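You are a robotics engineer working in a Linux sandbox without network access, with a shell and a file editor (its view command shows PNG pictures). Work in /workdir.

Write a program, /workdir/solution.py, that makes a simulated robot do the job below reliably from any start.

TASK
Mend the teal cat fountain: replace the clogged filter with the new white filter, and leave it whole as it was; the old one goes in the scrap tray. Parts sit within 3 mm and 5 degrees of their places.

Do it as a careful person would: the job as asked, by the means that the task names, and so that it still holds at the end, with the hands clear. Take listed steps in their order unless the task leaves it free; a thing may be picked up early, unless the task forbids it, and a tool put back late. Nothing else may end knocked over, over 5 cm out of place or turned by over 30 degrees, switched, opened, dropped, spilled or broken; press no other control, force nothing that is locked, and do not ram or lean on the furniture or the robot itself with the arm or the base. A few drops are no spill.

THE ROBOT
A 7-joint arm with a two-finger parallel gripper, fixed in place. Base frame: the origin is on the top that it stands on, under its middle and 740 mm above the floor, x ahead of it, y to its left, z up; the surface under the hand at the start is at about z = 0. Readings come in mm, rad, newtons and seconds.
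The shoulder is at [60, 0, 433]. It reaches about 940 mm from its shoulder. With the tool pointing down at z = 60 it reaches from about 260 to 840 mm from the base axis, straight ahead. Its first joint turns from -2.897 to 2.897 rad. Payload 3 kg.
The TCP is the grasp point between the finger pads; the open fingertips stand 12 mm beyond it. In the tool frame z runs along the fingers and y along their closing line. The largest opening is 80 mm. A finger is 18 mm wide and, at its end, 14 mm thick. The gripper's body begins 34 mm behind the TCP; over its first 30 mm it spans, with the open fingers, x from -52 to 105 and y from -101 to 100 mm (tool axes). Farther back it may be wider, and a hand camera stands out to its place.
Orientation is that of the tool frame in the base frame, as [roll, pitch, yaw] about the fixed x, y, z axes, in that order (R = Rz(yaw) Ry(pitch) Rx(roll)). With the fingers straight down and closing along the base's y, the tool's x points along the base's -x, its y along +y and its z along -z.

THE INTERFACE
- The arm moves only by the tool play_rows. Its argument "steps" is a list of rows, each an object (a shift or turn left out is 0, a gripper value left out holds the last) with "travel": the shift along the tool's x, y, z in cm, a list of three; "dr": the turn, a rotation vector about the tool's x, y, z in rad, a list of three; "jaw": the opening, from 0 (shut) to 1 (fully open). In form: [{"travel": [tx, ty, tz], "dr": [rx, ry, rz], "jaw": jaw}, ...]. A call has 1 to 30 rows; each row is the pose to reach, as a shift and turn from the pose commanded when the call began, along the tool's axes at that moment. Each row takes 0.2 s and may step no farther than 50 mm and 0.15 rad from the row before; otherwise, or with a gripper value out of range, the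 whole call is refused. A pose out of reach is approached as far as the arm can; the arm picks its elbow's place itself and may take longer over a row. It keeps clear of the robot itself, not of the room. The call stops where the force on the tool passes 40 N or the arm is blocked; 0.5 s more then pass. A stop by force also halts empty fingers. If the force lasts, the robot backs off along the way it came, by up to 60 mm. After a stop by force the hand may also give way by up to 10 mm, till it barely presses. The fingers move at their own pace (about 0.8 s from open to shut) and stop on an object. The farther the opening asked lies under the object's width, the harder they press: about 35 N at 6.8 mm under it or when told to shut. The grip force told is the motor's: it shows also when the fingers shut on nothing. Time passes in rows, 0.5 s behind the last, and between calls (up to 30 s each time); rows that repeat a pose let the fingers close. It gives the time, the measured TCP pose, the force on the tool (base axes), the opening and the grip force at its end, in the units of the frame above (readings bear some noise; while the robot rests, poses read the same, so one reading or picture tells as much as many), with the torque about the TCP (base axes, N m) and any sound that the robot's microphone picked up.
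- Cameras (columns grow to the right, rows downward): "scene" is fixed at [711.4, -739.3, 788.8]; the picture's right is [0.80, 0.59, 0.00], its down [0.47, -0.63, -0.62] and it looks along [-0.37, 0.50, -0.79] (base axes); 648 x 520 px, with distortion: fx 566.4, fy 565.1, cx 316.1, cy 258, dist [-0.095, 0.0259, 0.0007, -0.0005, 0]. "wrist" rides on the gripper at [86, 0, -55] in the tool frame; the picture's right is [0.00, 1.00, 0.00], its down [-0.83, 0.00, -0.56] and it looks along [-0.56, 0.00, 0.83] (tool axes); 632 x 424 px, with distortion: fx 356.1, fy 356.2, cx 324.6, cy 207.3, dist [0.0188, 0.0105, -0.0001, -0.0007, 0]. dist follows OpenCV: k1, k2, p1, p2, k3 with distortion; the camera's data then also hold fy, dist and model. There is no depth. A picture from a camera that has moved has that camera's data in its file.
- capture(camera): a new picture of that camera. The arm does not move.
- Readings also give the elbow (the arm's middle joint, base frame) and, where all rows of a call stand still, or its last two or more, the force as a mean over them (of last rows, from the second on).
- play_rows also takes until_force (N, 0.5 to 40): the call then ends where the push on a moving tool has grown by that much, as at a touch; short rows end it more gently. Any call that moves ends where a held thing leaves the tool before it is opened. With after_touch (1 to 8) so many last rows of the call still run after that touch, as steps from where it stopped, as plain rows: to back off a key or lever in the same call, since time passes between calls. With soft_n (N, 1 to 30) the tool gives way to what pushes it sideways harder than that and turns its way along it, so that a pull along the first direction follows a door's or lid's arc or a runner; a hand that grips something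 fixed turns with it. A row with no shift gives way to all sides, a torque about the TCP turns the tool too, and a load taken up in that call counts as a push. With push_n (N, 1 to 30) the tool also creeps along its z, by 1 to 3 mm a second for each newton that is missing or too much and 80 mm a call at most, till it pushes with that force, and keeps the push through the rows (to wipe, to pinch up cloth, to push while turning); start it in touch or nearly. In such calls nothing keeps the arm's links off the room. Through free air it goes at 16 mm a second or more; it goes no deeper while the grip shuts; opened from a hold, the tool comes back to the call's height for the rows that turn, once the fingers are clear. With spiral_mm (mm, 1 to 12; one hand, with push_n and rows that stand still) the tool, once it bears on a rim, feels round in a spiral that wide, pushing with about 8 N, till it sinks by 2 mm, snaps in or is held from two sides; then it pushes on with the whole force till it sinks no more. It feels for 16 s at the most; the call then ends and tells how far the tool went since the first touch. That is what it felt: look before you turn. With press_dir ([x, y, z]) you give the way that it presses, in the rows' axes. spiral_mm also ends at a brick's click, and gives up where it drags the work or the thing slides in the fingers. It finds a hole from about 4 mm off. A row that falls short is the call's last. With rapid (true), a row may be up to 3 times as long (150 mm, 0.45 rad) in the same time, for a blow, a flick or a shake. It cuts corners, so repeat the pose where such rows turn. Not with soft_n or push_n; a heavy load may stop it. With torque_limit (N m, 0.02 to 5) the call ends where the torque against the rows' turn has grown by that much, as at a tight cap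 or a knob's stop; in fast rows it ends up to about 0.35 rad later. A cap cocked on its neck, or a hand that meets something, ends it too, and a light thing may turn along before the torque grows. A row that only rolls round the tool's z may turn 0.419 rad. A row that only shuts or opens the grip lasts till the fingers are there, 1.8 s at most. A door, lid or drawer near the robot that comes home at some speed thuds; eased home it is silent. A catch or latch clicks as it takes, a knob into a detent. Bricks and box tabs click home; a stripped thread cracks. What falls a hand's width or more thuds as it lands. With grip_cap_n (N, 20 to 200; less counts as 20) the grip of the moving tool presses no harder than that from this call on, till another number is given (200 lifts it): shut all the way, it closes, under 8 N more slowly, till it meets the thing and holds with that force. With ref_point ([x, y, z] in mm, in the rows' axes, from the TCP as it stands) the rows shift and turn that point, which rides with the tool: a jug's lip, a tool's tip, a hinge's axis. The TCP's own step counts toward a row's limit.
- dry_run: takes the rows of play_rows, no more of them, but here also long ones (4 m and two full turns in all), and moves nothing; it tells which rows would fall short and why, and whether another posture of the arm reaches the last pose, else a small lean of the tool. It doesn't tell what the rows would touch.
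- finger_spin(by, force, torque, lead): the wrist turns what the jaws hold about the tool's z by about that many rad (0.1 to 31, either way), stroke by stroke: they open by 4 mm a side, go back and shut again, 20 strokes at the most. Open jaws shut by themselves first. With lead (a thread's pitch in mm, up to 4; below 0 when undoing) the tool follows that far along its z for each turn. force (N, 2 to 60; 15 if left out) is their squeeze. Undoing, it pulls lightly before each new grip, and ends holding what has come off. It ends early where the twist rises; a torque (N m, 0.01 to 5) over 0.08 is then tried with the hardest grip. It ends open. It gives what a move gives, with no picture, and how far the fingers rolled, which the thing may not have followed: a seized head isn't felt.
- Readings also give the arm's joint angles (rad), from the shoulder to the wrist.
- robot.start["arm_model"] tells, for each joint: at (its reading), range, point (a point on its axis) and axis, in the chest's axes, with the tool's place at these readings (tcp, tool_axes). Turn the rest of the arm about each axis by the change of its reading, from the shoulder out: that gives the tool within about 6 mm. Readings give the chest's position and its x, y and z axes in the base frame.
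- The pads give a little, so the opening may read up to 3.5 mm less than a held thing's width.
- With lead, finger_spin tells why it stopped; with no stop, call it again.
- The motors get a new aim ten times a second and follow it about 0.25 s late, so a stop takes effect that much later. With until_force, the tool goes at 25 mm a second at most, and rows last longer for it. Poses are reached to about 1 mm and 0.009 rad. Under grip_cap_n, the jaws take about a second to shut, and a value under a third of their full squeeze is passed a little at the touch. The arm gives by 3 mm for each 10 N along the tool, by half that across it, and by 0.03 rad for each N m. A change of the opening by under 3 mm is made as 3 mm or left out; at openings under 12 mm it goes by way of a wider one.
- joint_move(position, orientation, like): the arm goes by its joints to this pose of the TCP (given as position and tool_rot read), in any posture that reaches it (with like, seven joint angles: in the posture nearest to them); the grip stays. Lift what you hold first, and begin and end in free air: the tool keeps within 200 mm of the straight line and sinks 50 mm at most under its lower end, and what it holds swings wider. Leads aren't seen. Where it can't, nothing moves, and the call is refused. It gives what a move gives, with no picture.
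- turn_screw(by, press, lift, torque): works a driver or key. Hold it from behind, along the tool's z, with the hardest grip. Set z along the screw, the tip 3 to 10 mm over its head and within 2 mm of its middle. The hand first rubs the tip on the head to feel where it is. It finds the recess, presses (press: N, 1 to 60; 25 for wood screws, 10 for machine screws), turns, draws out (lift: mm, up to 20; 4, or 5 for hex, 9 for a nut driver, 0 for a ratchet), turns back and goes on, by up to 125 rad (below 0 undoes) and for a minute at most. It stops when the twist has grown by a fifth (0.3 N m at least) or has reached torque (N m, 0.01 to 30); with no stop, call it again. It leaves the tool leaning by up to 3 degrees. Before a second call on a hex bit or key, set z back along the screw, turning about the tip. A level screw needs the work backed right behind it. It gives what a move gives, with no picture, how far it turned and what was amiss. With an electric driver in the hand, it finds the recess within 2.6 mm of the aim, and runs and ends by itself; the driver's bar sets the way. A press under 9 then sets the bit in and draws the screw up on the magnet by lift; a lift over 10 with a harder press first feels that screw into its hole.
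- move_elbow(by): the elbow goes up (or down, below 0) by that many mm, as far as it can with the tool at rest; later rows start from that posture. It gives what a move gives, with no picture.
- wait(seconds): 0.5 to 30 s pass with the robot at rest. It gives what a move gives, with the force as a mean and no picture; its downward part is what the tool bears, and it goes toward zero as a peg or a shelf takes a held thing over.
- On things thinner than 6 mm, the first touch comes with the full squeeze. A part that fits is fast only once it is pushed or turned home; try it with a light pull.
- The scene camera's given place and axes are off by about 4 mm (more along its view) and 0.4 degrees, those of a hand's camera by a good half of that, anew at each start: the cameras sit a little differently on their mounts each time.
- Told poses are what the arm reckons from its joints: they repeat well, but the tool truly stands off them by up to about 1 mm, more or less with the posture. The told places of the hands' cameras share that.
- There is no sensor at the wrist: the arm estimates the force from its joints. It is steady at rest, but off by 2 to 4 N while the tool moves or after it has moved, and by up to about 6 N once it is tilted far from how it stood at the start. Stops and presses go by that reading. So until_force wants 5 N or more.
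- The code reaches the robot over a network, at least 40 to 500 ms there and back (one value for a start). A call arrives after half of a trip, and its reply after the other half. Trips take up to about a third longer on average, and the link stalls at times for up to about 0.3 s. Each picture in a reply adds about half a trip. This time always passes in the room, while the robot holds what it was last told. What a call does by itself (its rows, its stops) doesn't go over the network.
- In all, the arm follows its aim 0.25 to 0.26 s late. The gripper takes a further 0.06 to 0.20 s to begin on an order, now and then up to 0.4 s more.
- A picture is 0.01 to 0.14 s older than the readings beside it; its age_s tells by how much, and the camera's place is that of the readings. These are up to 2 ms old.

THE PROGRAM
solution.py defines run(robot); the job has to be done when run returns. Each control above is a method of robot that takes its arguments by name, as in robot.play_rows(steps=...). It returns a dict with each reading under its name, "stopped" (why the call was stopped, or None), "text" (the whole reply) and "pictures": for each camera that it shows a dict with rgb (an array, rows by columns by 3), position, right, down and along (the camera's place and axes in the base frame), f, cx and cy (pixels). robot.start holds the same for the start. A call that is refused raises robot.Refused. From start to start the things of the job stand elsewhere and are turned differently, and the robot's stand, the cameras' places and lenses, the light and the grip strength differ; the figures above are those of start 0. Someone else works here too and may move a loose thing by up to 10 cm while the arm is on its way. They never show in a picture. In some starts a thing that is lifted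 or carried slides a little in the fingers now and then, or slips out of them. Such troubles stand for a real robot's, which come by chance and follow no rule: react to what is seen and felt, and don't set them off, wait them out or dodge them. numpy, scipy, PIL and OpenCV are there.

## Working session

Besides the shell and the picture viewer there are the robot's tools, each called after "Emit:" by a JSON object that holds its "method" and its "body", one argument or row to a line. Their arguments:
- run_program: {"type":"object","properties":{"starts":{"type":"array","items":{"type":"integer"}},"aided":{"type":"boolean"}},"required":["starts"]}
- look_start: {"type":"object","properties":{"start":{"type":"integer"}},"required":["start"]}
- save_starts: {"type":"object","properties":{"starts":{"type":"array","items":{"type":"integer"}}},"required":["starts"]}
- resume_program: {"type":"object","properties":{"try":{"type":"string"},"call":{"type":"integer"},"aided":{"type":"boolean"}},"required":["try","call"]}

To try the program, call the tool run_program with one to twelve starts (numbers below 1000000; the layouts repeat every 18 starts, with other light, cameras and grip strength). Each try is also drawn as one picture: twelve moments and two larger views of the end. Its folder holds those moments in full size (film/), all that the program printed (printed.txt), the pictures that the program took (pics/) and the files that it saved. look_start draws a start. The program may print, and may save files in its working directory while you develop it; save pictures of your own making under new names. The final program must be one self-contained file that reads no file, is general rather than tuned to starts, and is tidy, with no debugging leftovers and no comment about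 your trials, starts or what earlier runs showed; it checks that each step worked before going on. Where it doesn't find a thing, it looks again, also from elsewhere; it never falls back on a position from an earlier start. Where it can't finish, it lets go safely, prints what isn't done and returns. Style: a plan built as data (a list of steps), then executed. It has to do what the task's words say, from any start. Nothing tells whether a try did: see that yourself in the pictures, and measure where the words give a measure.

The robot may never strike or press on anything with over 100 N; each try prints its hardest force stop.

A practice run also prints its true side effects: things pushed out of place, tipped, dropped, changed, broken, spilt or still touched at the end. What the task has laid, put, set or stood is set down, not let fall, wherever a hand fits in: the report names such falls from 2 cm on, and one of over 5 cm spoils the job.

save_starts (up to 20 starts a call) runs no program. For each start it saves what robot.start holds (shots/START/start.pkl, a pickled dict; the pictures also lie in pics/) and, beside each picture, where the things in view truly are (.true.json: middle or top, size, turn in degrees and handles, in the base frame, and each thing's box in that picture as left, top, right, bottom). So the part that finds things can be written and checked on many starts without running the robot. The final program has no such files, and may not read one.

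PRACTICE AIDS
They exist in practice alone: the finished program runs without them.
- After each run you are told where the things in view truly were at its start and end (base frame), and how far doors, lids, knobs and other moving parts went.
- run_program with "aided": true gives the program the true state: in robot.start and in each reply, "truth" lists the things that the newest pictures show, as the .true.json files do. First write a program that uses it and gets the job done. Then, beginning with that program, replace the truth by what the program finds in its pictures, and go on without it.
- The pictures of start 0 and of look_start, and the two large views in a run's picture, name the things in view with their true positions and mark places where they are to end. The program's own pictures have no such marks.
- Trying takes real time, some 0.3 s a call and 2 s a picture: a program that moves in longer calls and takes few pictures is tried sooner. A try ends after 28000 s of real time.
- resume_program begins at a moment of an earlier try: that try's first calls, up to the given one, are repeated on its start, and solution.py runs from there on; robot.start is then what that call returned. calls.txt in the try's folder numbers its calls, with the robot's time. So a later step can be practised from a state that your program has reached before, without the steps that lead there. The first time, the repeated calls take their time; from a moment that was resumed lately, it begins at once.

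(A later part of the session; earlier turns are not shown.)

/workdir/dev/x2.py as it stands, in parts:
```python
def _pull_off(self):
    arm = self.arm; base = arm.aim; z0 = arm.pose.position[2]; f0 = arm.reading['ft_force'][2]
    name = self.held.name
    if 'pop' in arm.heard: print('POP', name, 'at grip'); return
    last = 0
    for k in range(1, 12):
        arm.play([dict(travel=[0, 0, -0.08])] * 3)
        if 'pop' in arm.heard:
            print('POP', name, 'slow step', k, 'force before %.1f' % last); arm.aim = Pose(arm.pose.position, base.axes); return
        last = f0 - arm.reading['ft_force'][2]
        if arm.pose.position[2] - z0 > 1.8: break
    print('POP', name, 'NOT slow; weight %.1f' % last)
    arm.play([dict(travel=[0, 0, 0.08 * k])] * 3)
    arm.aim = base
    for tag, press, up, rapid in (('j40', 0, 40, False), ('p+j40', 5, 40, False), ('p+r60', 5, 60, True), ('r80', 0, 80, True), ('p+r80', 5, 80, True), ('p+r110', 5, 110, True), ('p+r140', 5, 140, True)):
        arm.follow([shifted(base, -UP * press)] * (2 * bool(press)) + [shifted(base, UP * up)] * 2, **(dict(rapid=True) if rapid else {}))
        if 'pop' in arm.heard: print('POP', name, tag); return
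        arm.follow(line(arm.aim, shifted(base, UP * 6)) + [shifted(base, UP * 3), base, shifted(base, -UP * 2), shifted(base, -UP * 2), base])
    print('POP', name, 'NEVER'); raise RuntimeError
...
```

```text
truly, at the start (base frame, mm): cat fountain basin middle [143.0, 520.0, 32.0], turned -81.0 degrees; white filter middle [163.0, 297.0, 16.0], turned 177.0 degrees; drinking dish middle [143.0, 520.0, 85.0], turned -81.0 degrees; pump cover middle [143.0, 520.0, 27.0], turned -81.0 degrees; fountain spout middle [143.0, 520.0, 109.0], turned -81.0 degrees; scrap top [361.0, 256.0, 4.0], turned -60.0 degrees; leaflet middle [490.0, 572.0, 133.0], turned -101.0 degrees; scrap tray middle [361.0, 256.0, 11.0], turned -60.0 degrees
truly, at the end (base frame, mm): cat fountain basin middle [143.0, 520.0, 32.0], turned -81.0 degrees; drinking dish middle [143.0, 521.0, 85.0], turned -96.0 degrees; pump cover middle [143.0, 520.0, 27.0], turned -80.0 degrees; riser pipe middle [143.0, 520.0, 78.0], turned -84.0 degrees; fountain spout middle [143.0, 521.0, 145.0], turned -66.0 degrees; clogged filter middle [360.0, 257.0, 20.0], turned -126.0 degrees; scrap top [361.0, 256.0, 4.0], turned -60.0 degrees; leaflet middle [490.0, 572.0, 133.0], turned -101.0 degrees; scrap tray middle [361.0, 256.0, 11.0], turned -60.0 degrees
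 row 8: the force on the tool passed its limit at 40 N (the readings are from after the stop); the commanded pose is now the measured one {'stops so far': '1, the hardest at 40 N'}
    lower short 1.1 0.0s
  #168 t392  n2  p [6.6, 397.0, 13.5] rot [3.14, 0.1, -1.99] q [ 1.7  0.8  0.1  2.5  0.5 -0.3  0.2] F [ 2.3 -1.3  0.1] w 45.0  {'stops so far': '1, the hardest at 40 N'}
  #169 t394  n3  p [4.5, 391.7, 63.1] rot [3.14, 0.1, -1.99] q [ 1.8  0.6  0.   2.6  0.5 -0.2  0.2] F [ 0.6 -1.4 -0.5] w 45.0  {'stops so far': '1, the hardest at 40 N'}
  #170 pic wrist
    search r20 spout [  6.7 397.3   0.3] tilt 0.0 col 1.00 [0.83, 0.83, 0.83, 0.83, 0.83] 0.1s
  #171 t396  n6  p [6.5, 397.5, 64.0] rot [-3.14, -0.0, -2.26] q [ 1.8  0.6 -0.   2.6  0.6  0.   0.3] F [ 1.5 -3.3  0.9] w 55.2  {'stops so far': '1, the hardest at 40 N'}
  #172 pic wrist
    search r20 spout [  6.8 397.    0.4] tilt 0.0 col 0.97 [0.87, 0.87, 0.87, 0.87, 0.87] 0.1s
  #173 t399  n11 {'until_force': 6.0} p [6.6, 397.5, 13.9] rot [-3.14, -0.0, -2.26] q [ 1.7  0.7  0.1  2.5  0.6 -0.1  0.3] F [ 1.5 -1.7  0.6] w 55.2  {'stops so far': '1, the hardest at 40 N'}
  #174 t401  n2  p [6.6, 397.4, 13.9] rot [-3.14, -0.0, -2.26] q [ 1.7  0.7  0.1  2.5  0.6 -0.1  0.3] F [ 1.4 -1.6  0.5] w 30.7  {'stops so far': '1, the hardest at 40 N'}
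  #175 t402  n3  p [6.8, 397.3, 44.1] rot [-3.14, -0.0, -2.26] q [ 1.8  0.6  0.   2.5  0.6 -0.   0.3] F [ 0.7 -1.1  0.9] w 30.7  {'stops so far': '1, the hardest at 40 N'}
  #176 t406  n14  p [143.5, 520.9, 147.3] rot [3.14, 0.0, -1.74] q [ 1.7  0.5 -0.3  2.3  0.3  0.4 -0.2] F [ 1.7 -2.3  2.4] w 30.7  {'stops so far': '1, the hardest at 40 N'}
  #177 pic wrist
    measure_held HELD spout [ 0.6  0.5 13.4] lean 0.0 agree 0.67 0.0s
    search r20 basin [143.  520.3  -0.3] tilt 0.0 col 0.19 [0.78, 0.54, 0.37] 0.3s
  #178 t409  n10 {'until_force': 6} p [143.5, 520.9, 120.1] rot [3.14, 0.0, -1.74] q [ 1.7  0.6 -0.2  2.2  0.3  0.4 -0.2] F [ 0.9 -1.7  1.8] w 30.7 stopped in row 9: touch {'stops so far': '1, the hardest at 40 N'}
  #179 t410  n4 {'until_force': 9} p [143.5, 521.0, 120.1] rot [3.14, 0.0, -1.74] q [ 1.7  0.6 -0.2  2.2  0.3  0.4 -0.2] F [ 2.  -0.8  2.2] w 30.7 stopped in row 3: touch {'stops so far': '1, the hardest at 40 N'}
    lower short 9.7 0.0s
  #180 t411  n2  p [143.4, 520.7, 146.8] rot [3.14, 0.0, -1.74] q [ 1.7  0.5 -0.2  2.3  0.3  0.4 -0.2] F [ 2.  -2.1  0.5] w 30.7  {'stops so far': '1, the hardest at 40 N'}
fit ('spout',): the spout did not go home
gave up

start 4: the program ran to its end; ended at 307 s after 139 calls; force stops 0; side effects: none; picture: runs/014_start4/film.png
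truly, at the start (base frame, mm): cat fountain basin middle [237.0, 351.0, 32.0], turned 45.0 degrees; white filter middle [355.0, 477.0, 16.0], turned 14.0 degrees; drinking dish middle [237.0, 351.0, 85.0], turned 45.0 degrees; pump cover middle [237.0, 351.0, 27.0], turned 45.0 degrees; fountain spout middle [237.0, 351.0, 109.0], turned 45.0 degrees; scrap top [483.0, 594.0, 4.0], turned 26.0 degrees; leaflet middle [61.0, 505.0, 133.0], turned 48.0 degrees
truly, at the end (base frame, mm): cat fountain basin middle [236.0, 351.0, 32.0], turned 45.0 degrees; drinking dish middle [237.0, 351.0, 85.0], turned -77.0 degrees; pump cover middle [236.0, 351.0, 27.0], turned 0.0 degrees; fountain spout middle [236.0, 351.0, 109.0], turned 45.0 degrees; clogged filter middle [483.0, 595.0, 20.0], turned 60.0 degrees; scrap top [483.0, 594.0, 4.0], turned 26.0 degrees; leaflet middle [61.0, 505.0, 133.0], turned 48.0 degrees; scrap tray middle [483.0, 594.0, 11.0], turned 26.0 degrees
  0.  16.2] lean 0.1 agree 0.76 0.1s
    search r20 basin [236.1 351.6  -0.2] tilt 0.0 col 0.24 [0.59, 0.59, 0.23] 0.3s
  #123 t278  n15 {'until_force': 6} p [237.3, 352.2, 90.8] rot [3.14, 0.0, -2.04] q [ 1.   0.5  0.   2.6 -0.4  0.   0.4] F [0.3 0.  1.5] w 33.6 stopped in row 15: touch 
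    lower short -0.5 0.0s
  #124 t280  n2  p [237.3, 352.2, 90.7] rot [3.14, 0.0, -2.04] q [ 1.   0.5  0.   2.6 -0.4  0.   0.4] F [0.3 0.2 1.3] w 47.6  
  #125 t281  n3  p [236.7, 351.9, 141.2] rot [3.14, 0.0, -2.04] q [ 0.8  0.3  0.2  2.7 -0.4  0.2  0.3] F [ 1.1  0.7 -0.6] w 47.6  
  #126 pic wrist
    search r6 dish [236.5 351.3  74.9] tilt 0.0 col 0.73 [0.73, 0.73] 0.1s
  #127 t285  n14  p [438.8, 251.9, 63.7] rot [-3.14, 0.0, -2.04] q [ 0.4  0.6  0.1  2.4 -0.4  0.1 -0.2] F [ 1.  -0.8  2.6] w 55.6  
  #128 pic wrist
    search r20 spout [438.6 252.3   0.1] tilt 0.0 col 1.00 [0.79, 0.79, 0.79, 0.79, 0.79] 0.2s
  #129 t289  n11 {'until_force': 6.0} p [438.6, 252.6, 14.1] rot [-3.14, 0.0, -2.04] q [ 0.5  0.8  0.   2.3 -0.4  0.  -0.2] F [ 1.3 -2.   3.6] w 55.6  
  #130 t290  n2  p [438.6, 252.5, 14.0] rot [-3.14, 0.0, -2.04] q [ 0.5  0.8  0.   2.3 -0.4  0.  -0.2] F [ 1.4 -1.9  3.7] w 31.1  
  #131 t292  n3  p [438.2, 252.3, 43.6] rot [-3.14, 0.0, -2.04] q [ 0.5  0.7  0.   2.4 -0.4  0.1 -0.2] F [ 0.1 -2.2 -0.5] w 31.1  
  #132 t296  n15  p [236.4, 351.5, 147.4] rot [3.14, -0.0, -2.04] q [ 0.7  0.3  0.3  2.7 -0.4  0.2  0.3] F [ 1.3 -1.4  1. ] w 31.1  
  #133 pic wrist
    measure_held HELD spout [ 0.6  0.3 13.5] lean 0.4 agree 0.54 0.0s
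    search r20 basin [236.1 351.7   0.1] tilt 0.0 col 0.17 [0.71, 0.71, 0.33] 0.4s
  #134 t299  n10 {'until_force': 6} p [236.5, 351.5, 120.0] rot [3.14, 0.01, -2.04] q [ 0.9  0.4  0.1  2.7 -0.5  0.1  0.3] F [ 0.4 -0.5  0.2] w 31.1 stopped in row 9: touch 
  #135 t301  n4 {'until_force': 9} p [236.6, 352.2, 110.2] rot [3.14, 0.01, -2.04] q [ 0.9  0.4  0.1  2.7 -0.5  0.1  0.4] F [ 1.6  0.9 -0.8] w 31.1 stopped in row 4: touch {'heard': 'snap'}
    lower short -0.2 0.0s
  #136 t302  n2  p [236.4, 352.0, 111.5] rot [3.14, 0.01, -2.04] q [ 0.9  0.4  0.1  2.7 -0.5  0.1  0.4] F [ 1.8 -0.1  0.5] w 45.1  
  #137 t304  n3  p [236.7, 351.0, 161.5] rot [3.14, 0.01, -2.04] q [ 0.7  0.2  0.3  2.7 -0.3  0.2  0.2] F [0.2 0.4 1. ] w 45.1  
  #138 pic wrist
    search r6 spout [236.1 352.   96.5] tilt 0.5 col 1.00 [0.63, 0.63] 0.1s
  #139 t306  n7  p [236.1, 351.2, 260.2] rot [-3.14, 0.0, -2.04] q [ 0.6 -0.1  0.5  2.7  0.1  0.5 -0.1] F [0.4 0.  1.6] w 80.1

start 8: the program ran to its end; ended at 216 s after 112 calls; force stops 0; side effects: cf cover is still touched; picture: runs/014_start8/film.png
truly, at the start (base frame, mm): cat fountain basin middle [435.0, 39.0, 32.0], turned 36.0 degrees; white filter middle [747.0, 24.0, 16.0], turned 153.0 degrees; drinking dish middle [435.0, 39.0, 85.0], turned 36.0 degrees; pump cover middle [435.0, 39.0, 27.0], turned 36.0 degrees; riser pipe middle [435.0, 39.0, 78.0], turned 36.0 degrees; fountain spout middle [435.0, 39.0, 109.0], turned 36.0 degrees; scrap top [861.0, 110.0, 4.0], turned -4.0 degrees; leaflet middle [510.0, 307.0, 133.0], turned -3.0 degrees
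truly, at the end (base frame, mm): cat fountain basin middle [435.0, 39.0, 32.0], turned 36.0 degrees; white filter middle [436.0, 39.0, 23.0], turned 107.0 degrees; drinking dish middle [636.0, -89.0, 10.0], turned 6.0 degrees; pump cover middle [434.0, 38.0, 107.0], turned -134.0 degrees; riser pipe middle [636.0, 109.0, 31.0], turned -158.0 degrees; fountain spout middle [493.0, -180.0, 12.0], turned 36.0 degrees; clogged filter middle [843.0, 111.0, 20.0], turned 6.0 degrees; scrap top [861.0, 110.0, 4.0], turned -4.0 degrees; leaflet middle [510.0, 307.0, 133.0], turned -3.0 degrees; scrap tray middle [861.0, 110.0, 11.0], turned -4.0 degrees
] q [ 0.1  0.3 -0.   2.7  0.   0.1  0. ] F [ 0.   0.  -0.6] w 56.2  
  #99 pic wrist
    measure_held HELD pump cover [-0.5 -0.4 28.7] lean -0.0 agree 0.49 0.0s
    search r20 basin [435.1  38.    0. ] tilt 0.0 col 0.74 [0.52, 0.52, 0.51] 0.3s
  #100 t199  n19 {'until_force': 6} p [434.9, 38.2, 68.4] rot [-3.14, 0.0, -3.05] q [ 0.1  0.5 -0.   2.7  0.  -0.1  0. ] F [-1.5 -0.1  3.1] w 56.2 stopped in row 13: touch 
  #101 t200  n9 {'until_force': 9} p [434.9, 38.2, 68.3] rot [-3.14, 0.0, -3.05] q [ 0.1  0.5 -0.   2.7  0.  -0.1  0. ] F [-0.7 -0.4  0. ] w 56.2 stopped in row 3: touch 
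    lower short 32.6 0.0s
  #102 t201  n3  p [434.6, 38.0, 116.1] rot [-3.14, 0.0, -3.05] q [ 0.1  0.3 -0.   2.7  0.   0.1  0. ] F [-0.4  0.1 -1.4] w 56.2  
fit ('pump cover',): the pump cover did not go home
  #103 t202  n4  p [434.6, 37.8, 115.6] rot [3.14, 0.0, 2.98] q [ 0.1  0.3 -0.   2.7  0.1  0.1  0.2] F [-0.4  0.2 -1.9] w 56.2  
  #104 pic wrist
    measure_held HELD pump cover [-0.9  0.1 28.5] lean 0.1 agree 0.53 0.0s
    search r20 basin [435.1  38.    0.2] tilt 0.0 col 0.70 [0.5, 0.49, 0.31] 0.3s
  #105 t206  n19 {'until_force': 6} p [434.8, 38.2, 68.2] rot [3.14, 0.0, 2.98] q [ 0.1  0.5  0.   2.7  0.1 -0.1  0.2] F [-0.3  0.3 -0.2] w 56.2 stopped in row 13: touch 
  #106 t208  n9 {'until_force': 9} p [434.7, 38.2, 68.0] rot [3.14, 0.0, 2.98] q [ 0.1  0.5  0.   2.7  0.1 -0.1  0.2] F [-1.2 -0.2  1.5] w 56.2 stopped in row 3: touch 
    lower short 32.5 0.0s
  #107 t209  n3  p [433.9, 37.9, 115.9] rot [3.14, 0.0, 2.98] q [ 0.1  0.3 -0.   2.7  0.1  0.1  0.2] F [-1.1  0.  -0.4] w 56.2  
fit ('pump cover',): the pump cover did not go home
  #108 t210  n4  p [434.9, 37.8, 115.9] rot [-3.14, 0.0, -3.04] q [ 0.1  0.3 -0.   2.7  0.   0.1  0. ] F [ 0.1  0.  -1. ] w 56.2  
  #109 pic wrist
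    measure_held HELD pump cover [-0.5 -0.2 28.2] lean 0.1 agree 0.51 0.0s
    search r20 basin [435.1  37.9   0.1] tilt 0.0 col 0.72 [0.51, 0.5, 0.49] 0.3s
  #110 t214  n19 {'until_force': 6} p [434.8, 38.0, 68.0] rot [3.14, 0.0, -3.05] q [ 0.1  0.5  0.   2.7  0.  -0.1  0. ] F [ 0.2  0.3 -0.7] w 56.2 stopped in row 13: touch 
  #111 t215  n9 {'until_force': 9} p [434.7, 38.0, 67.9] rot [3.14, 0.0, -3.05] q [ 0.1  0.5  0.   2.7  0.  -0.1  0. ] F [0.  0.5 0.1] w 56.2 stopped in row 3: touch 
    lower short 32.6 0.0s
  #112 t216  n3  p [434.4, 38.1, 115.6] rot [3.14, 0.0, -3.05] q [0.1 0.3 0.  2.7 0.  0.  0. ] F [ 0.7  0.3 -1.2] w 56.2  
fit ('pump cover',): the pump cover did not go home
gave up

start 9: the program ran to its end; ended at 256 s after 128 calls; force stops 0; side effects: none; picture: runs/014_start9/film.png
truly, at the start (base frame, mm): cat fountain basin middle [352.0, -1.0, 32.0], turned 31.0 degrees; white filter middle [558.0, 174.0, 16.0], turned 23.0 degrees; drinking dish middle [352.0, -1.0, 85.0], turned 31.0 degrees; pump cover middle [352.0, -1.0, 27.0], turned 31.0 degrees; fountain spout middle [352.0, -1.0, 109.0], turned 31.0 degrees; scrap top [575.0, 25.0, 4.0], turned 120.0 degrees; leaflet middle [509.0, 336.0, 133.0], turned 1.0 degrees; scrap tray middle [575.0, 25.0, 11.0], turned 120.0 degrees
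truly, at the end (base frame, mm): cat fountain basin middle [352.0, 0.0, 32.0], turned 31.0 degrees; drinking dish middle [351.0, 1.0, 85.0], turned 46.0 degrees; pump cover middle [352.0, 0.0, 27.0], turned 31.0 degrees; riser pipe middle [352.0, 0.0, 78.0], turned 31.0 degrees; fountain spout middle [352.0, 0.0, 109.0], turned 16.0 degrees; clogged filter middle [575.0, 28.0, 20.0], turned 31.0 degrees; scrap top [575.0, 25.0, 4.0], turned 120.0 degrees; scrap tray middle [575.0, 25.0, 11.0], turned 120.0 degrees; leaflet middle [509.0, 336.0, 133.0], turned 1.0 degrees
1 pic wrist
    measure_held HELD dish [ 0.1 -0.2 15.5] lean 0.2 agree 0.76 0.1s
    search r20 basin [352.1  -0.8  -0.1] tilt 0.0 col 0.31 [0.59, 0.41, 0.23] 0.3s
  #112 t227  n15 {'until_force': 6} p [352.1, 0.3, 90.4] rot [3.14, -0.0, -2.88] q [ 1.   0.6 -0.6  2.7  1.7  0.3 -1.5] F [0.6 0.  1.1] w 32.6 stopped in row 15: touch 
    lower short -0.0 0.0s
  #113 t229  n2  p [352.1, 0.3, 90.3] rot [3.14, -0.0, -2.88] q [ 1.   0.6 -0.6  2.7  1.7  0.3 -1.5] F [-0.9 -0.7  1.7] w 46.6  
  #114 t230  n3  p [352.1, -0.4, 140.1] rot [3.14, -0.0, -2.88] q [ 1.1  0.3 -0.8  2.9  1.3  0.2 -1.2] F [-0.6  0.3 -0.1] w 46.6  
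  #115 pic wrist
    search r6 dish [352.   -0.1  75.2] tilt 0.2 col 0.99 [0.73, 0.73] 0.1s
  #116 t234  n15  p [419.4, -216.2, 63.1] rot [3.14, 0.0, -2.88] q [ 0.4  0.8 -0.7  2.4  1.4  0.5 -1.8] F [-1.9  1.3  2.2] w 54.6  
  #117 pic wrist
    search r20 spout [ 419.8 -216.1    0.1] tilt 0.0 col 1.00 [0.79, 0.79, 0.79, 0.79, 0.79] 0.2s
  #118 t237  n11 {'until_force': 6.0} p [420.1, -216.3, 13.5] rot [3.14, 0.0, -2.88] q [ 0.3  0.9 -0.6  2.3  1.6  0.5 -1.9] F [ 0.1 -1.3  2.8] w 54.6  
  #119 t239  n2  p [420.1, -216.4, 13.6] rot [3.14, 0.0, -2.88] q [ 0.3  0.9 -0.6  2.3  1.6  0.5 -1.9] F [ 0.1 -1.2  2.5] w 30.6  
  #120 t240  n3  p [420.3, -215.7, 43.2] rot [3.14, 0.0, -2.88] q [ 0.3  0.9 -0.6  2.4  1.5  0.5 -1.8] F [ 0.9 -2.   0.2] w 30.6  
  #121 t244  n16  p [352.4, -1.2, 147.5] rot [-3.14, 0.0, 2.88] q [ 1.3  0.3 -0.9  2.9  1.3  0.2 -0.7] F [ 0.9 -2.6 -0.4] w 30.6  
  #122 pic wrist
    measure_held HELD spout [ 0.4 -0.  13.3] lean 0.4 agree 0.62 0.0s
    search r20 basin [352.   -0.8   0.3] tilt 0.0 col 0.18 [0.72, 0.71, 0.41] 0.4s
  #123 t248  n10 {'until_force': 6} p [352.3, -0.1, 111.7] rot [-3.14, 0.0, 2.88] q [ 1.1  0.5 -0.8  2.8  1.6  0.3 -0.9] F [-0.6 -0.3 -0.3] w 30.6 stopped in row 10: touch 
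    lower short 1.5 0.0s
  #124 t249  n5  p [352.0, 0.1, 110.2] rot [-3.14, 0.0, 2.88] q [ 1.1  0.5 -0.7  2.8  1.6  0.3 -0.9] F [ 0.2 -0.6 -1.4] w 30.6  {'heard': 'snap'}
  #125 t251  n2  p [352.0, 0.1, 110.2] rot [-3.14, 0.0, 2.88] q [ 1.1  0.5 -0.7  2.8  1.6  0.3 -0.9] F [ 0.3 -1.   1.7] w 44.6  
  #126 t253  n3  p [351.5, -0.7, 161.1] rot [-3.14, 0.0, 2.88] q [ 1.4  0.2 -1.1  2.9  1.   0.2 -0.5] F [ 0.1 -0.6 -0.8] w 44.6  
  #127 pic wrist
    search r6 spout [352.2  -0.4  96.7] tilt 0.8 col 0.96 [0.74, 0.74] 0.1s
  #128 t256  n9  p [404.8, -1.2, 260.2] rot [-3.14, 0.0, -3.14] q [ 2.2  0.5 -2.   2.8  0.8  0.7 -0.5] F [-1.  -0.2  1.5] w 79.6

start 10: the program ran to its end; ended at 316 s after 154 calls; force stops 0; side effects: cf spout is still touched; picture: runs/014_start10/film.png
truly, at the start (base frame, mm): cat fountain basin middle [266.0, 347.0, 32.0], turned -4.0 degrees; white filter middle [355.0, 635.0, 16.0], turned -43.0 degrees; drinking dish middle [266.0, 347.0, 85.0], turned -4.0 degrees; pump cover middle [266.0, 347.0, 27.0], turned -4.0 degrees; fountain spout middle [266.0, 347.0, 109.0], turned -4.0 degrees; scrap top [197.0, 765.0, 4.0], turned 26.0 degrees; leaflet middle [-72.0, 536.0, 133.0], turned 42.0 degrees; scrap tray middle [197.0, 765.0, 11.0], turned 26.0 degrees
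truly, at the end (base frame, mm): cat fountain basin middle [265.0, 348.0, 32.0], turned -3.0 degrees; drinking dish middle [266.0, 348.0, 85.0], turned -2.0 degrees; pump cover middle [265.0, 348.0, 27.0], turned -4.0 degrees; riser pipe middle [265.0, 348.0, 78.0], turned -3.0 degrees; fountain spout middle [266.0, 348.0, 146.0], turned -1.0 degrees; clogged filter middle [195.0, 750.0, 20.0], turned 72.0 degrees; scrap top [197.0, 765.0, 4.0], turned 26.0 degrees; leaflet middle [-80.0, 538.0, 133.0], turned 44.0 degrees; scrap tray middle [197.0, 765.0, 11.0], turned 26.0 degrees
] F [-1.2  1.  -0.8] w 44.6  
  #139 pic wrist
    search r20 spout [436.4 289.    0.6] tilt 0.0 col 1.00 [0.83, 0.83, 0.83, 0.83, 0.83] 0.2s
  #140 t291  n3  p [436.1, 289.0, 63.6] rot [-3.14, 0.0, -0.53] q [ 0.8  0.6 -0.1  2.4  0.3  0.1 -2.2] F [-1.  -0.8  0.1] w 54.7  
  #141 pic wrist
    search r20 spout [436.6 289.1   0.4] tilt 0.0 col 0.97 [0.86, 0.86, 0.86, 0.86, 0.86] 0.2s
  #142 t294  n11 {'until_force': 6.0} p [436.8, 289.1, 13.8] rot [-3.14, 0.0, -0.53] q [ 0.7  0.8 -0.   2.3  0.3  0.1 -2.2] F [-1.5 -0.2  0.1] w 54.7  
  #143 t296  n2  p [436.8, 289.2, 14.0] rot [-3.14, 0.0, -0.53] q [ 0.7  0.8 -0.   2.3  0.3  0.1 -2.2] F [-1.7 -0.2 -0.1] w 30.7  
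  #144 t297  n3  p [436.4, 289.0, 43.3] rot [-3.14, 0.0, -0.53] q [ 0.8  0.7 -0.1  2.3  0.3  0.1 -2.2] F [-1.7  0.6  0.1] w 30.7  
  #145 t303  n22  p [266.8, 347.0, 147.2] rot [3.14, -0.0, -2.08] q [ 1.6  0.3 -0.4  2.7  0.6  0.2 -0.4] F [-0.2 -1.5  1.2] w 30.7  
  #146 t304  n2  p [266.0, 348.2, 147.1] rot [3.14, -0.0, -2.1] q [ 1.6  0.3 -0.4  2.7  0.6  0.2 -0.4] F [-1.  -1.1 -0.7] w 30.7  
  #147 pic wrist
    measure_held HELD spout [ 0.   0.4 13.4] lean 0.2 agree 0.67 0.0s
    search r20 basin [265.2 347.6   0.1] tilt 0.0 col 0.12 [0.77, 0.37, 0.35] 0.3s
  #148 t307  n10 {'until_force': 6} p [265.5, 347.6, 119.6] rot [3.14, -0.0, -2.1] q [ 1.5  0.4 -0.3  2.6  0.7  0.2 -0.5] F [-1.   0.3  0.8] w 30.7 stopped in row 9: touch 
  #149 t308  n4 {'until_force': 9} p [265.5, 347.9, 119.5] rot [3.14, -0.0, -2.1] q [ 1.5  0.4 -0.3  2.6  0.7  0.2 -0.5] F [-1.9 -1.9  1.3] w 30.7 stopped in row 3: touch 
    lower short 9.2 0.0s
  #150 t310  n2  p [265.9, 346.9, 147.0] rot [3.14, 0.0, -2.1] q [ 1.6  0.3 -0.4  2.7  0.6  0.2 -0.4] F [-2.5  1.8  0. ] w 30.7  
fit ('spout',): the spout did not go home
  #151 pic wrist
    measure_held HELD spout [ 0.8  0.4 13.6] lean 3.1 agree 0.70 0.0s
    search r20 basin [265.4 347.6  -0.3] tilt 0.0 col 0.13 [0.76, 0.38, 0.31] 0.3s
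  #152 t313  n11 {'until_force': 6} p [265.7, 347.7, 119.9] rot [-3.14, 0.05, -2.1] q [ 1.4  0.4 -0.2  2.6  0.8  0.1 -0.6] F [-1.8 -3.4  2.3] w 30.7 stopped in row 10: touch 
  #153 t315  n4 {'until_force': 9} p [265.7, 347.7, 119.8] rot [-3.14, 0.05, -2.1] q [ 1.4  0.4 -0.2  2.6  0.8  0.1 -0.6] F [-2.  -2.2  1.1] w 30.7 stopped in row 3: touch 
    lower short 9.3 0.0s
  #154 t316  n2  p [265.8, 347.6, 147.2] rot [-3.14, 0.05, -2.1] q [ 1.5  0.3 -0.4  2.7  0.7  0.2 -0.5] F [-1.4 -0.7  1. ] w 30.7  
fit ('spout',): the spout did not go home
gave up

start 11: the program ran to its end; ended at 237 s after 133 calls; force stops 0; side effects: none; picture: runs/014_start11/film.png
truly, at the start (base frame, mm): cat fountain basin middle [296.0, 450.0, 32.0], turned 75.0 degrees; white filter middle [444.0, 622.0, 16.0], turned -108.0 degrees; drinking dish middle [296.0, 450.0, 85.0], turned 75.0 degrees; pump cover middle [296.0, 450.0, 27.0], turned 75.0 degrees; fountain spout middle [296.0, 450.0, 109.0], turned 75.0 degrees; scrap top [265.0, 788.0, 4.0], turned 69.0 degrees
truly, at the end (base frame, mm): cat fountain basin middle [296.0, 449.0, 32.0], turned 75.0 degrees; drinking dish middle [296.0, 450.0, 85.0], turned 75.0 degrees; pump cover middle [296.0, 449.0, 27.0], turned 45.0 degrees; fountain spout middle [296.0, 449.0, 109.0], turned 75.0 degrees; clogged filter middle [265.0, 772.0, 20.0], turned 135.0 degrees; scrap top [265.0, 788.0, 4.0], turned 69.0 degrees; leaflet middle [-6.0, 596.0, 133.0], turned 49.0 degrees; scrap tray middle [265.0, 788.0, 11.0], turned 69.0 degrees
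p [296.6, 450.1, 149.4] rot [-3.14, -0.0, -2.05] q [ 0.8  0.5  0.3  2.3 -0.3  0.4  0.2] F [-1.4  2.2 -0.5] w 33.6  
  #117 pic wrist
    measure_held HELD dish [ 0.2 -0.5 15.6] lean 0.1 agree 0.76 0.1s
    search r20 basin [296.7 449.3  -0.1] tilt 0.0 col 0.23 [0.56, 0.27, 0.26] 0.3s
  #118 t214  n15 {'until_force': 6} p [296.4, 450.8, 90.4] rot [-3.14, -0.0, -2.05] q [ 0.8  0.6  0.2  2.3 -0.4  0.3  0.3] F [1.2 2.7 2.8] w 33.6 stopped in row 15: touch 
    lower short -0.2 0.0s
  #119 t215  n2  p [296.4, 450.8, 90.3] rot [-3.14, -0.0, -2.05] q [ 0.8  0.6  0.2  2.3 -0.4  0.3  0.3] F [0.9 2.8 2.7] w 47.5  
  #120 t216  n3  p [296.9, 449.8, 140.2] rot [-3.14, -0.0, -2.05] q [ 0.8  0.5  0.3  2.3 -0.3  0.4  0.2] F [-1.2  0.9 -0.4] w 47.5  
  #121 pic wrist
    search r6 dish [296.7 450.2  74.7] tilt 0.2 col 1.00 [0.71, 0.71] 0.1s
  #122 t220  n13  p [347.9, 270.7, 63.3] rot [-3.14, 0.0, -1.53] q [ 0.6  0.6 -0.   2.6 -0.7 -0.  -0.3] F [-0.7  2.5  0.3] w 54.6  
  #123 pic wrist
    search r20 spout [347.9 270.4   0.5] tilt 0.0 col 0.97 [0.82, 0.82, 0.82, 0.82, 0.82] 0.2s
  #124 t223  n11 {'until_force': 6.0} p [347.4, 270.7, 14.1] rot [-3.14, 0.0, -1.53] q [ 0.7  0.7 -0.1  2.5 -0.7 -0.1 -0.3] F [-0.5  2.3  0.2] w 54.6  
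  #125 t224  n2  p [347.4, 270.7, 14.0] rot [-3.14, 0.0, -1.53] q [ 0.7  0.7 -0.1  2.5 -0.7 -0.1 -0.3] F [-0.3  2.4  0.3] w 31.2  
  #126 t226  n3  p [347.3, 270.9, 44.0] rot [-3.14, 0.0, -1.53] q [ 0.7  0.6 -0.1  2.5 -0.7 -0.  -0.3] F [-0.8  1.7 -1.3] w 31.2  
  #127 t229  n14  p [297.4, 449.5, 147.9] rot [3.14, 0.0, -2.05] q [ 0.7  0.5  0.3  2.3 -0.4  0.4  0.2] F [-0.1  0.8  1.6] w 31.2  
  #128 pic wrist
    measure_held HELD spout [ 0.7 -0.1 13.8] lean 0.3 agree 0.64 0.0s
    search r20 basin [296.5 449.2  -0.2] tilt 0.0 col 0.15 [0.7, 0.48, 0.33] 0.4s
  #129 t232  n10 {'until_force': 6} p [296.5, 449.7, 110.3] rot [-3.14, 0.0, -2.05] q [ 0.8  0.6  0.2  2.3 -0.4  0.3  0.3] F [ 0.4  2.7 -1.7] w 31.2 stopped in row 10: touch {'heard': 'snap'}
    lower short -0.4 0.0s
  #130 t234  n2  p [296.4, 449.9, 111.6] rot [-3.14, 0.0, -2.05] q [ 0.8  0.6  0.2  2.3 -0.4  0.3  0.3] F [-0.8  3.1  0.3] w 45.1  
  #131 t235  n3  p [296.5, 449.7, 161.4] rot [-3.14, 0.0, -2.05] q [ 0.7  0.4  0.3  2.3 -0.3  0.4  0.2] F [-0.8  2.4  1.3] w 45.1  
  #132 pic wrist
    search r6 spout [296.7 449.7  96.3] tilt 0.5 col 1.00 [0.68, 0.67] 0.1s
  #133 t237  n7  p [296.3, 449.6, 260.7] rot [-3.14, 0.0, -2.05] q [ 0.6  0.2  0.5  2.4 -0.1  0.6  0.1] F [0.  1.6 0. ] w 80.0

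start 12: the program ran to its end; ended at 258 s after 139 calls; force stops 0; side effects: none; picture: runs/014_start12/film.png
truly, at the start (base frame, mm): cat fountain basin middle [453.0, 86.0, 32.0], turned -36.0 degrees; white filter middle [492.0, 301.0, 16.0], turned -92.0 degrees; drinking dish middle [453.0, 86.0, 85.0], turned -36.0 degrees; pump cover middle [453.0, 86.0, 27.0], turned -36.0 degrees; fountain spout middle [453.0, 86.0, 109.0], turned -36.0 degrees; scrap top [727.0, 230.0, 4.0], turned 52.0 degrees; leaflet middle [451.0, 476.0, 133.0], turned 1.0 degrees
truly, at the end (base frame, mm): cat fountain basin middle [453.0, 86.0, 32.0], turned -36.0 degrees; drinking dish middle [453.0, 85.0, 85.0], turned -36.0 degrees; pump cover middle [453.0, 86.0, 27.0], turned -36.0 degrees; fountain spout middle [453.0, 86.0, 109.0], turned -22.0 degrees; clogged filter middle [727.0, 229.0, 20.0], turned -52.0 degrees; scrap top [727.0, 230.0, 4.0], turned 52.0 degrees; scrap tray middle [727.0, 230.0, 11.0], turned 52.0 degrees; leaflet middle [451.0, 476.0, 133.0], turned 1.0 degrees
p [452.1, 85.5, 149.7] rot [3.14, -0.0, -2.92] q [ 0.3  0.3 -0.   2.7  0.   0.2 -0. ] F [-1.   0.5 -1.4] w 33.5  
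  #123 pic wrist
    measure_held HELD dish [-0.1  0.4 16. ] lean 0.2 agree 0.80 0.1s
    search r20 basin [452.3  85.9  -0.3] tilt 0.0 col 0.31 [0.65, 0.65, 0.26] 0.3s
  #124 t234  n15 {'until_force': 6} p [452.6, 85.3, 90.5] rot [-3.14, 0.01, -2.92] q [ 0.2  0.5 -0.   2.6  0.1  0.  -0. ] F [-0.9 -0.2  0.9] w 33.5 stopped in row 15: touch 
    lower short -0.6 0.0s
  #125 t235  n2  p [452.6, 85.3, 90.4] rot [-3.14, 0.01, -2.92] q [ 0.2  0.5 -0.   2.6  0.1  0.  -0. ] F [-0.5  0.   0. ] w 47.5  
  #126 t236  n3  p [452.0, 84.4, 140.6] rot [-3.14, 0.01, -2.92] q [ 0.3  0.3 -0.   2.7  0.1  0.2 -0. ] F [-0.5  0.4 -0.1] w 47.5  
  #127 pic wrist
    search r6 dish [452.5  85.7  74.7] tilt 0.2 col 0.95 [0.73, 0.73] 0.1s
  #128 t240  n17  p [456.4, -108.1, 63.8] rot [3.14, 0.0, -1.88] q [-0.3  0.6  0.   2.6 -0.3  0.  -1.3] F [-1.3  0.8 -1.1] w 55.4  
  #129 pic wrist
    search r20 spout [ 456.3 -107.6    0.5] tilt 0.0 col 1.00 [0.84, 0.84, 0.84, 0.84, 0.84] 0.2s
  #130 t243  n11 {'until_force': 6.0} p [456.7, -107.9, 14.0] rot [3.14, 0.0, -1.88] q [-0.3  0.7 -0.   2.5 -0.3 -0.1 -1.3] F [-0.3  0.2 -1. ] w 55.4  
  #131 t245  n2  p [456.7, -107.8, 13.9] rot [3.14, 0.0, -1.87] q [-0.3  0.7 -0.   2.5 -0.3 -0.1 -1.3] F [-1.1  0.4 -0.9] w 31.1  
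  #132 t246  n3  p [456.3, -107.7, 43.8] rot [3.14, 0.0, -1.87] q [-0.3  0.6 -0.   2.5 -0.3 -0.  -1.3] F [-0.4  0.2  0. ] w 31.1  
  #133 t250  n15  p [452.0, 85.7, 147.3] rot [-3.14, 0.0, -2.66] q [ 0.1  0.3  0.1  2.7 -0.1  0.2 -0.2] F [-1.3  0.4  0.7] w 31.1  
  #134 pic wrist
    measure_held HELD spout [ 0.8  0.5 13.3] lean 0.2 agree 0.67 0.0s
    search r20 basin [452.2  85.7  -0.1] tilt 0.0 col 0.18 [0.74, 0.35, 0.33] 0.4s
  #135 t253  n10 {'until_force': 6} p [453.0, 85.5, 110.6] rot [3.14, 0.0, -2.67] q [ 0.1  0.4  0.   2.7 -0.1  0.1 -0.2] F [ 1.3  0.9 -2. ] w 31.1 stopped in row 10: touch {'heard': 'snap'}
    lower short 0.4 0.0s
  #136 t254  n2  p [453.1, 85.8, 111.6] rot [3.14, 0.0, -2.67] q [ 0.1  0.4  0.   2.7 -0.1  0.1 -0.2] F [-0.7  0.9 -0.5] w 45.2  
  #137 t255  n3  p [452.7, 85.1, 160.9] rot [3.14, 0.0, -2.67] q [ 0.1  0.2  0.1  2.7 -0.1  0.2 -0.2] F [-0.8  1.  -1.1] w 45.2  
  #138 pic wrist
    search r6 spout [452.7  85.4  97. ] tilt 1.0 col 1.00 [0.74, 0.73] 0.1s
  #139 t258  n9  p [451.7, 85.9, 260.9] rot [-3.14, 0.0, -2.92] q [ 0.1 -0.1  0.2  2.7  0.   0.5 -0. ] F [-0.1  0.3 -0.9] w 79.9

start 13: the program ran to its end; ended at 240 s after 130 calls; force stops 0; side effects: none; picture: runs/014_start13/film.png
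truly, at the start (base frame, mm): cat fountain basin middle [293.0, 363.0, 32.0], turned 18.0 degrees; white filter middle [487.0, 453.0, 16.0], turned -154.0 degrees; drinking dish middle [293.0, 363.0, 85.0], turned 18.0 degrees; pump cover middle [293.0, 363.0, 27.0], turned 18.0 degrees; fountain spout middle [293.0, 363.0, 109.0], turned 18.0 degrees; scrap top [393.0, 659.0, 4.0], turned 69.0 degrees; leaflet middle [49.0, 531.0, 133.0], turned 31.0 degrees; scrap tray middle [393.0, 659.0, 11.0], turned 69.0 degrees
truly, at the end (base frame, mm): cat fountain basin middle [293.0, 362.0, 32.0], turned 18.0 degrees; drinking dish middle [293.0, 362.0, 85.0], turned 19.0 degrees; pump cover middle [293.0, 362.0, 27.0], turned 108.0 degrees; fountain spout middle [293.0, 362.0, 109.0], turned 18.0 degrees; clogged filter middle [391.0, 660.0, 20.0], turned 78.0 degrees; scrap top [393.0, 659.0, 4.0], turned 69.0 degrees; leaflet middle [49.0, 531.0, 133.0], turned 31.0 degrees; scrap tray middle [393.0, 659.0, 11.0], turned 69.0 degrees
] w 33.3  
  #113 t211  n16  p [293.0, 361.5, 149.6] rot [3.14, -0.0, -2.14] q [ 0.9  0.3  0.1  2.6 -0.1  0.2  0.1] F [1.3 0.7 0. ] w 33.3  
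  #114 pic wrist
    measure_held HELD dish [-0.2 -0.7 15.8] lean 0.0 agree 0.80 0.1s
    search r20 basin [293.1 361.6  -0.1] tilt 0.0 col 0.26 [0.58, 0.56, 0.26] 0.3s
  #115 t215  n15 {'until_force': 6} p [292.8, 361.3, 90.4] rot [-3.14, -0.0, -2.14] q [ 0.9  0.5  0.   2.5 -0.2  0.1  0.1] F [1.3 1.6 0.5] w 33.3 stopped in row 15: touch 
    lower short -0.3 0.0s
  #116 t217  n2  p [292.8, 361.3, 90.3] rot [-3.14, -0.0, -2.14] q [ 0.9  0.5  0.   2.5 -0.2  0.1  0.1] F [1.3 1.4 1. ] w 47.4  
  #117 t218  n3  p [292.9, 361.2, 140.5] rot [-3.14, -0.0, -2.14] q [ 0.9  0.3  0.1  2.6 -0.2  0.2  0.1] F [0.2 0.4 0.3] w 47.4  
  #118 pic wrist
    search r6 dish [293.4 361.3  74.7] tilt 0.2 col 0.68 [0.76, 0.76] 0.1s
  #119 t222  n17  p [401.4, 216.0, 64.0] rot [3.14, 0.0, -1.1] q [ 0.4  0.6  0.   2.6 -0.6  0.  -1. ] F [2.  1.  0.5] w 55.4  
  #120 pic wrist
    search r20 spout [401.4 216.3   0.4] tilt 0.0 col 0.99 [0.85, 0.85, 0.85, 0.85, 0.85] 0.2s
  #121 t225  n11 {'until_force': 6.0} p [401.4, 216.1, 13.8] rot [3.14, 0.0, -1.1] q [ 0.5  0.7 -0.1  2.5 -0.6 -0.1 -1. ] F [1.4 0.6 0.4] w 55.4  
  #122 t227  n2  p [401.4, 216.1, 13.9] rot [3.14, 0.0, -1.1] q [ 0.5  0.7 -0.1  2.5 -0.6 -0.1 -1. ] F [1.4 0.6 0.4] w 31.1  
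  #123 t228  n3  p [401.8, 215.9, 43.5] rot [3.14, 0.0, -1.1] q [ 0.5  0.6 -0.   2.5 -0.6 -0.  -1. ] F [ 0.6  1.9 -0.1] w 31.1  
  #124 t232  n18  p [293.6, 361.4, 146.9] rot [-3.14, 0.0, -2.14] q [ 0.8  0.3  0.2  2.6 -0.2  0.2  0.2] F [ 0.8  0.  -0.6] w 31.1  
  #125 pic wrist
    measure_held HELD spout [-0.6 -0.7 13.2] lean 0.3 agree 0.59 0.0s
    search r20 basin [293.1 361.6   0. ] tilt 0.0 col 0.16 [0.73, 0.36, 0.33] 0.4s
  #126 t235  n10 {'until_force': 6} p [292.5, 361.4, 110.2] rot [-3.14, 0.0, -2.14] q [ 0.8  0.4  0.1  2.6 -0.3  0.1  0.2] F [ 1.3  1.5 -1.3] w 31.1 stopped in row 10: touch {'heard': 'snap'}
    lower short 0.1 0.0s
  #127 t236  n2  p [292.4, 361.5, 111.1] rot [-3.14, 0.0, -2.14] q [ 0.8  0.4  0.1  2.6 -0.3  0.1  0.2] F [1.1 1.2 1.5] w 45.1  
  #128 t238  n3  p [292.3, 361.5, 161.0] rot [-3.14, 0.0, -2.14] q [ 0.8  0.3  0.2  2.6 -0.2  0.3  0.2] F [2.  0.7 0.4] w 45.1  
  #129 pic wrist
    search r6 spout [293.6 362.3  96.1] tilt 0.4 col 1.00 [0.77, 0.77] 0.1s
  #130 t240  n7  p [292.7, 360.9, 260.8] rot [-3.14, 0.0, -2.14] q [ 0.7 -0.   0.3  2.6  0.   0.5 -0. ] F [0.9 1.3 0.1] w 80.1

start 14: the program ran to its end; ended at 257 s after 130 calls; force stops 0; side effects: none; picture: runs/014_start14/film.png
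truly, at the start (base frame, mm): cat fountain basin middle [279.0, 434.0, 32.0], turned 77.0 degrees; white filter middle [509.0, 537.0, 16.0], turned 29.0 degrees; drinking dish middle [279.0, 434.0, 85.0], turned 77.0 degrees; pump cover middle [279.0, 434.0, 27.0], turned 77.0 degrees; fountain spout middle [279.0, 434.0, 109.0], turned 77.0 degrees; scrap top [445.0, 678.0, 4.0], turned 78.0 degrees
truly, at the end (base frame, mm): cat fountain basin middle [279.0, 434.0, 32.0], turned 77.0 degrees; drinking dish middle [279.0, 434.0, 85.0], turned 73.0 degrees; pump cover middle [279.0, 434.0, 27.0], turned 92.0 degrees; fountain spout middle [279.0, 434.0, 109.0], turned 74.0 degrees; clogged filter middle [437.0, 666.0, 20.0], turned 47.0 degrees; scrap top [445.0, 678.0, 4.0], turned 78.0 degrees; leaflet middle [57.0, 660.0, 133.0], turned 49.0 degrees; scrap tray middle [445.0, 678.0, 11.0], turned 78.0 degrees
1] lean -0.2 agree 0.81 0.1s
    search r20 basin [279.1 434.4  -0.1] tilt 0.0 col 0.20 [0.68, 0.68, 0.29] 0.3s
  #114 t230  n14 {'until_force': 6} p [279.9, 434.5, 90.8] rot [3.14, -0.0, -2.03] q [ 0.8  0.6  0.2  2.3 -0.4  0.2  0.3] F [-0.4 -1.   1. ] w 33.4 stopped in row 14: touch 
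    lower short -0.2 0.0s
  #115 t231  n2  p [279.9, 434.5, 90.7] rot [3.14, -0.0, -2.03] q [ 0.8  0.6  0.2  2.3 -0.4  0.2  0.3] F [-0.6 -0.9  0.9] w 47.3  
  #116 t233  n3  p [279.0, 434.4, 140.8] rot [3.14, -0.0, -2.04] q [ 0.8  0.4  0.3  2.4 -0.4  0.3  0.3] F [-1.8 -1.7  0.1] w 47.3  
  #117 pic wrist
    search r6 dish [279.6 434.6  74.9] tilt 0.1 col 0.59 [0.72, 0.72] 0.1s
  #118 t236  n14  p [366.2, 270.4, 64.0] rot [-3.14, 0.0, -1.25] q [ 0.5  0.6  0.1  2.5 -0.8  0.1 -0.5] F [-0.9 -1.   1. ] w 55.4  
  #119 pic wrist
    search r20 spout [366.  270.7   0.6] tilt 0.0 col 1.00 [0.82, 0.82, 0.82, 0.82, 0.82] 0.2s
  #120 t240  n11 {'until_force': 6.0} p [365.8, 270.7, 13.9] rot [-3.14, 0.0, -1.25] q [ 0.6  0.8 -0.1  2.4 -0.8 -0.1 -0.5] F [-0.9 -1.   1.2] w 55.4  
  #121 t241  n2  p [365.8, 270.6, 14.0] rot [-3.14, 0.0, -1.25] q [ 0.6  0.8 -0.1  2.4 -0.8 -0.1 -0.5] F [-0.9 -0.9  1.5] w 31.0  
  #122 t243  n3  p [366.1, 270.4, 44.2] rot [-3.14, 0.0, -1.25] q [ 0.6  0.7  0.   2.5 -0.8  0.  -0.5] F [-0.3 -1.5 -1.1] w 31.0  
  #123 t246  n15  p [279.1, 434.3, 147.2] rot [3.14, 0.0, -2.03] q [ 0.7  0.4  0.3  2.4 -0.4  0.4  0.3] F [-0.1 -1.3  0. ] w 31.0  
  #124 pic wrist
    measure_held HELD spout [ 0.7  0.4 14.8] lean 0.2 agree 0.66 0.0s
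    search r20 basin [279.2 434.4   0.1] tilt 0.0 col 0.14 [0.72, 0.35, 0.33] 0.4s
  #125 t250  n10 {'until_force': 6} p [279.1, 435.1, 122.2] rot [3.14, 0.0, -2.03] q [ 0.8  0.5  0.3  2.4 -0.4  0.3  0.3] F [-0.7 -2.8  0.6] w 31.0 stopped in row 8: touch 
  #126 t251  n5 {'until_force': 9} p [279.5, 434.7, 112.4] rot [3.14, 0.0, -2.03] q [ 0.8  0.5  0.3  2.4 -0.5  0.3  0.3] F [-2.1 -1.8 -1.9] w 31.0 stopped in row 5: touch {'heard': 'snap'}
    lower short 0.7 0.0s
  #127 t253  n2  p [279.4, 434.7, 113.6] rot [3.14, 0.0, -2.03] q [ 0.8  0.5  0.3  2.4 -0.4  0.3  0.3] F [-0.9 -1.7  0.5] w 45.1  
  #128 t254  n3  p [279.9, 434.4, 163.1] rot [3.14, 0.0, -2.03] q [ 0.7  0.4  0.4  2.4 -0.4  0.4  0.2] F [-2.2 -0.9 -1.4] w 45.1  
  #129 pic wrist
    search r6 spout [279.6 434.7  96.7] tilt 0.6 col 1.00 [0.69, 0.68] 0.1s
  #130 t256  n7  p [279.4, 434.2, 260.9] rot [3.14, 0.0, -2.03] q [ 0.6  0.1  0.5  2.4 -0.1  0.6  0.1] F [ 0.3 -1.4 -0.4] w 80.1
```

```bash
cd /workdir; for s in 0 1 2 3 4 8 9 10 11 12 13 14; do echo "== $s: $(grep -h '^POP' runs/014_start$s/printed.txt | sed 's/POP //; s/force before//; s/slow step/s/' | tr '\n' ';')"; grep -hv '^ \|^POP' runs/014_start$s/printed.txt | cut -c1-110 | uniq -c | head -8; done; ls runs/014_start1
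```

```text
== 0: spout at grip;riser pipe NOT slow; weight 14.3;riser pipe NEVER;
      1 Traceback (most recent call last):
      1 RuntimeError
      1 
== 1: spout s 3  2.7;riser pipe s 2  3.1;pump cover s 4  2.9;
      3 fit ('spout',): the spout did not go home
      1 gave up
== 2: spout s 2  0.0;riser pipe s 1  0.0;
      1 set_aside ('dish',): the dish does not stay put
      3 set_aside ('pump cover',): the pump cover does not stay put
      1 gave up
== 3: spout s 1  0.0;riser pipe s 1  0.0;pump cover s 3  0.0;
      2 set_aside ('riser pipe',): something is in the way of the riser pipe
      3 fit ('spout',): the spout did not go home
      1 gave up
== 4: spout s 1  0.0;riser pipe s 1  0.0;pump cover s 1  0.0;
== 8: spout s 1  0.0;riser pipe s 2  0.0;pump cover s 3  3.3;
      1 set_aside ('pump cover',): the pump cover slipped out of the fingers
      3 fit ('pump cover',): the pump cover did not go home
      1 gave up
== 9: spout s 1  0.0;riser pipe s 3  3.4;pump cover at grip;
      1 set_aside ('riser pipe',): the fingers met something on their way to the riser pipe
== 10: spout s 2  0.6;riser pipe s 3  3.6;pump cover s 2  0.8;
      3 fit ('spout',): the spout did not go home
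      1 gave up
== 11: spout s 3  2.4;riser pipe s 4  2.9;pump cover s 4  4.9;
== 12: spout s 1  0.0;riser pipe s 1  0.0;pump cover s 1  0.0;
== 13: spout s 1  0.0;riser pipe s 3  3.2;pump cover s 3  3.2;
== 14: spout s 1  0.0;riser pipe s 1  0.0;pump cover s 1  0.0;
calls.txt
film
film.png
pics
printed.txt
solution.py
```

```bash
cd /workdir; cat > dev/x1.py <<'EOF'
import numpy as np
def run(robot):
    def go(tag, rows, **k):
        r = robot.play_rows(steps=rows, **k)
        print(tag, r['time'], r['position'], r['ft_force'], r['width'], r.get('heard'), r['stopped']); return r
    T=lambda z,x=0,y=0,**k: dict(travel=[x/10,y/10,z/10],**k)
    def test():
        r = go('  pull', [T(-2),T(-4),T(-6),T(-7),T(-7)])
        if r.get('heard'): return True
        go('  back', [T(3),T(6),T(9),T(9),T(7),T(7)])
    def regrip(): go('open',[dict(jaw=0.4)]*2); go('shut',[dict(jaw=0)]*2)
    def push(): go('push',[T(4),T(7),T(7),T(7),T(0),T(0)])
    def twist(): go('twist',[dict(dr=[0,0,a]) for a in (.1,.2,.3,.3,.2,.1,0,0)])
    def yaw90():
        go('open',[dict(jaw=0.5)]*2); go('yaw',[dict(dr=[0,0,a]) for a in (.3,.6,.9,1.2,1.2)]); go('shut',[dict(jaw=0)]*2)
    def low():
        go('open',[dict(jaw=0.6)]*2); go('dn',[T(10),T(22),T(22)]); go('shut',[dict(jaw=0)]*2)
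    for f in (regrip, push, twist, yaw90, low):
        f()
        if test(): print('POPPED after', f.__name__); break
EOF
cp dev/x1.py solution.py
```

```text
(no output)
```

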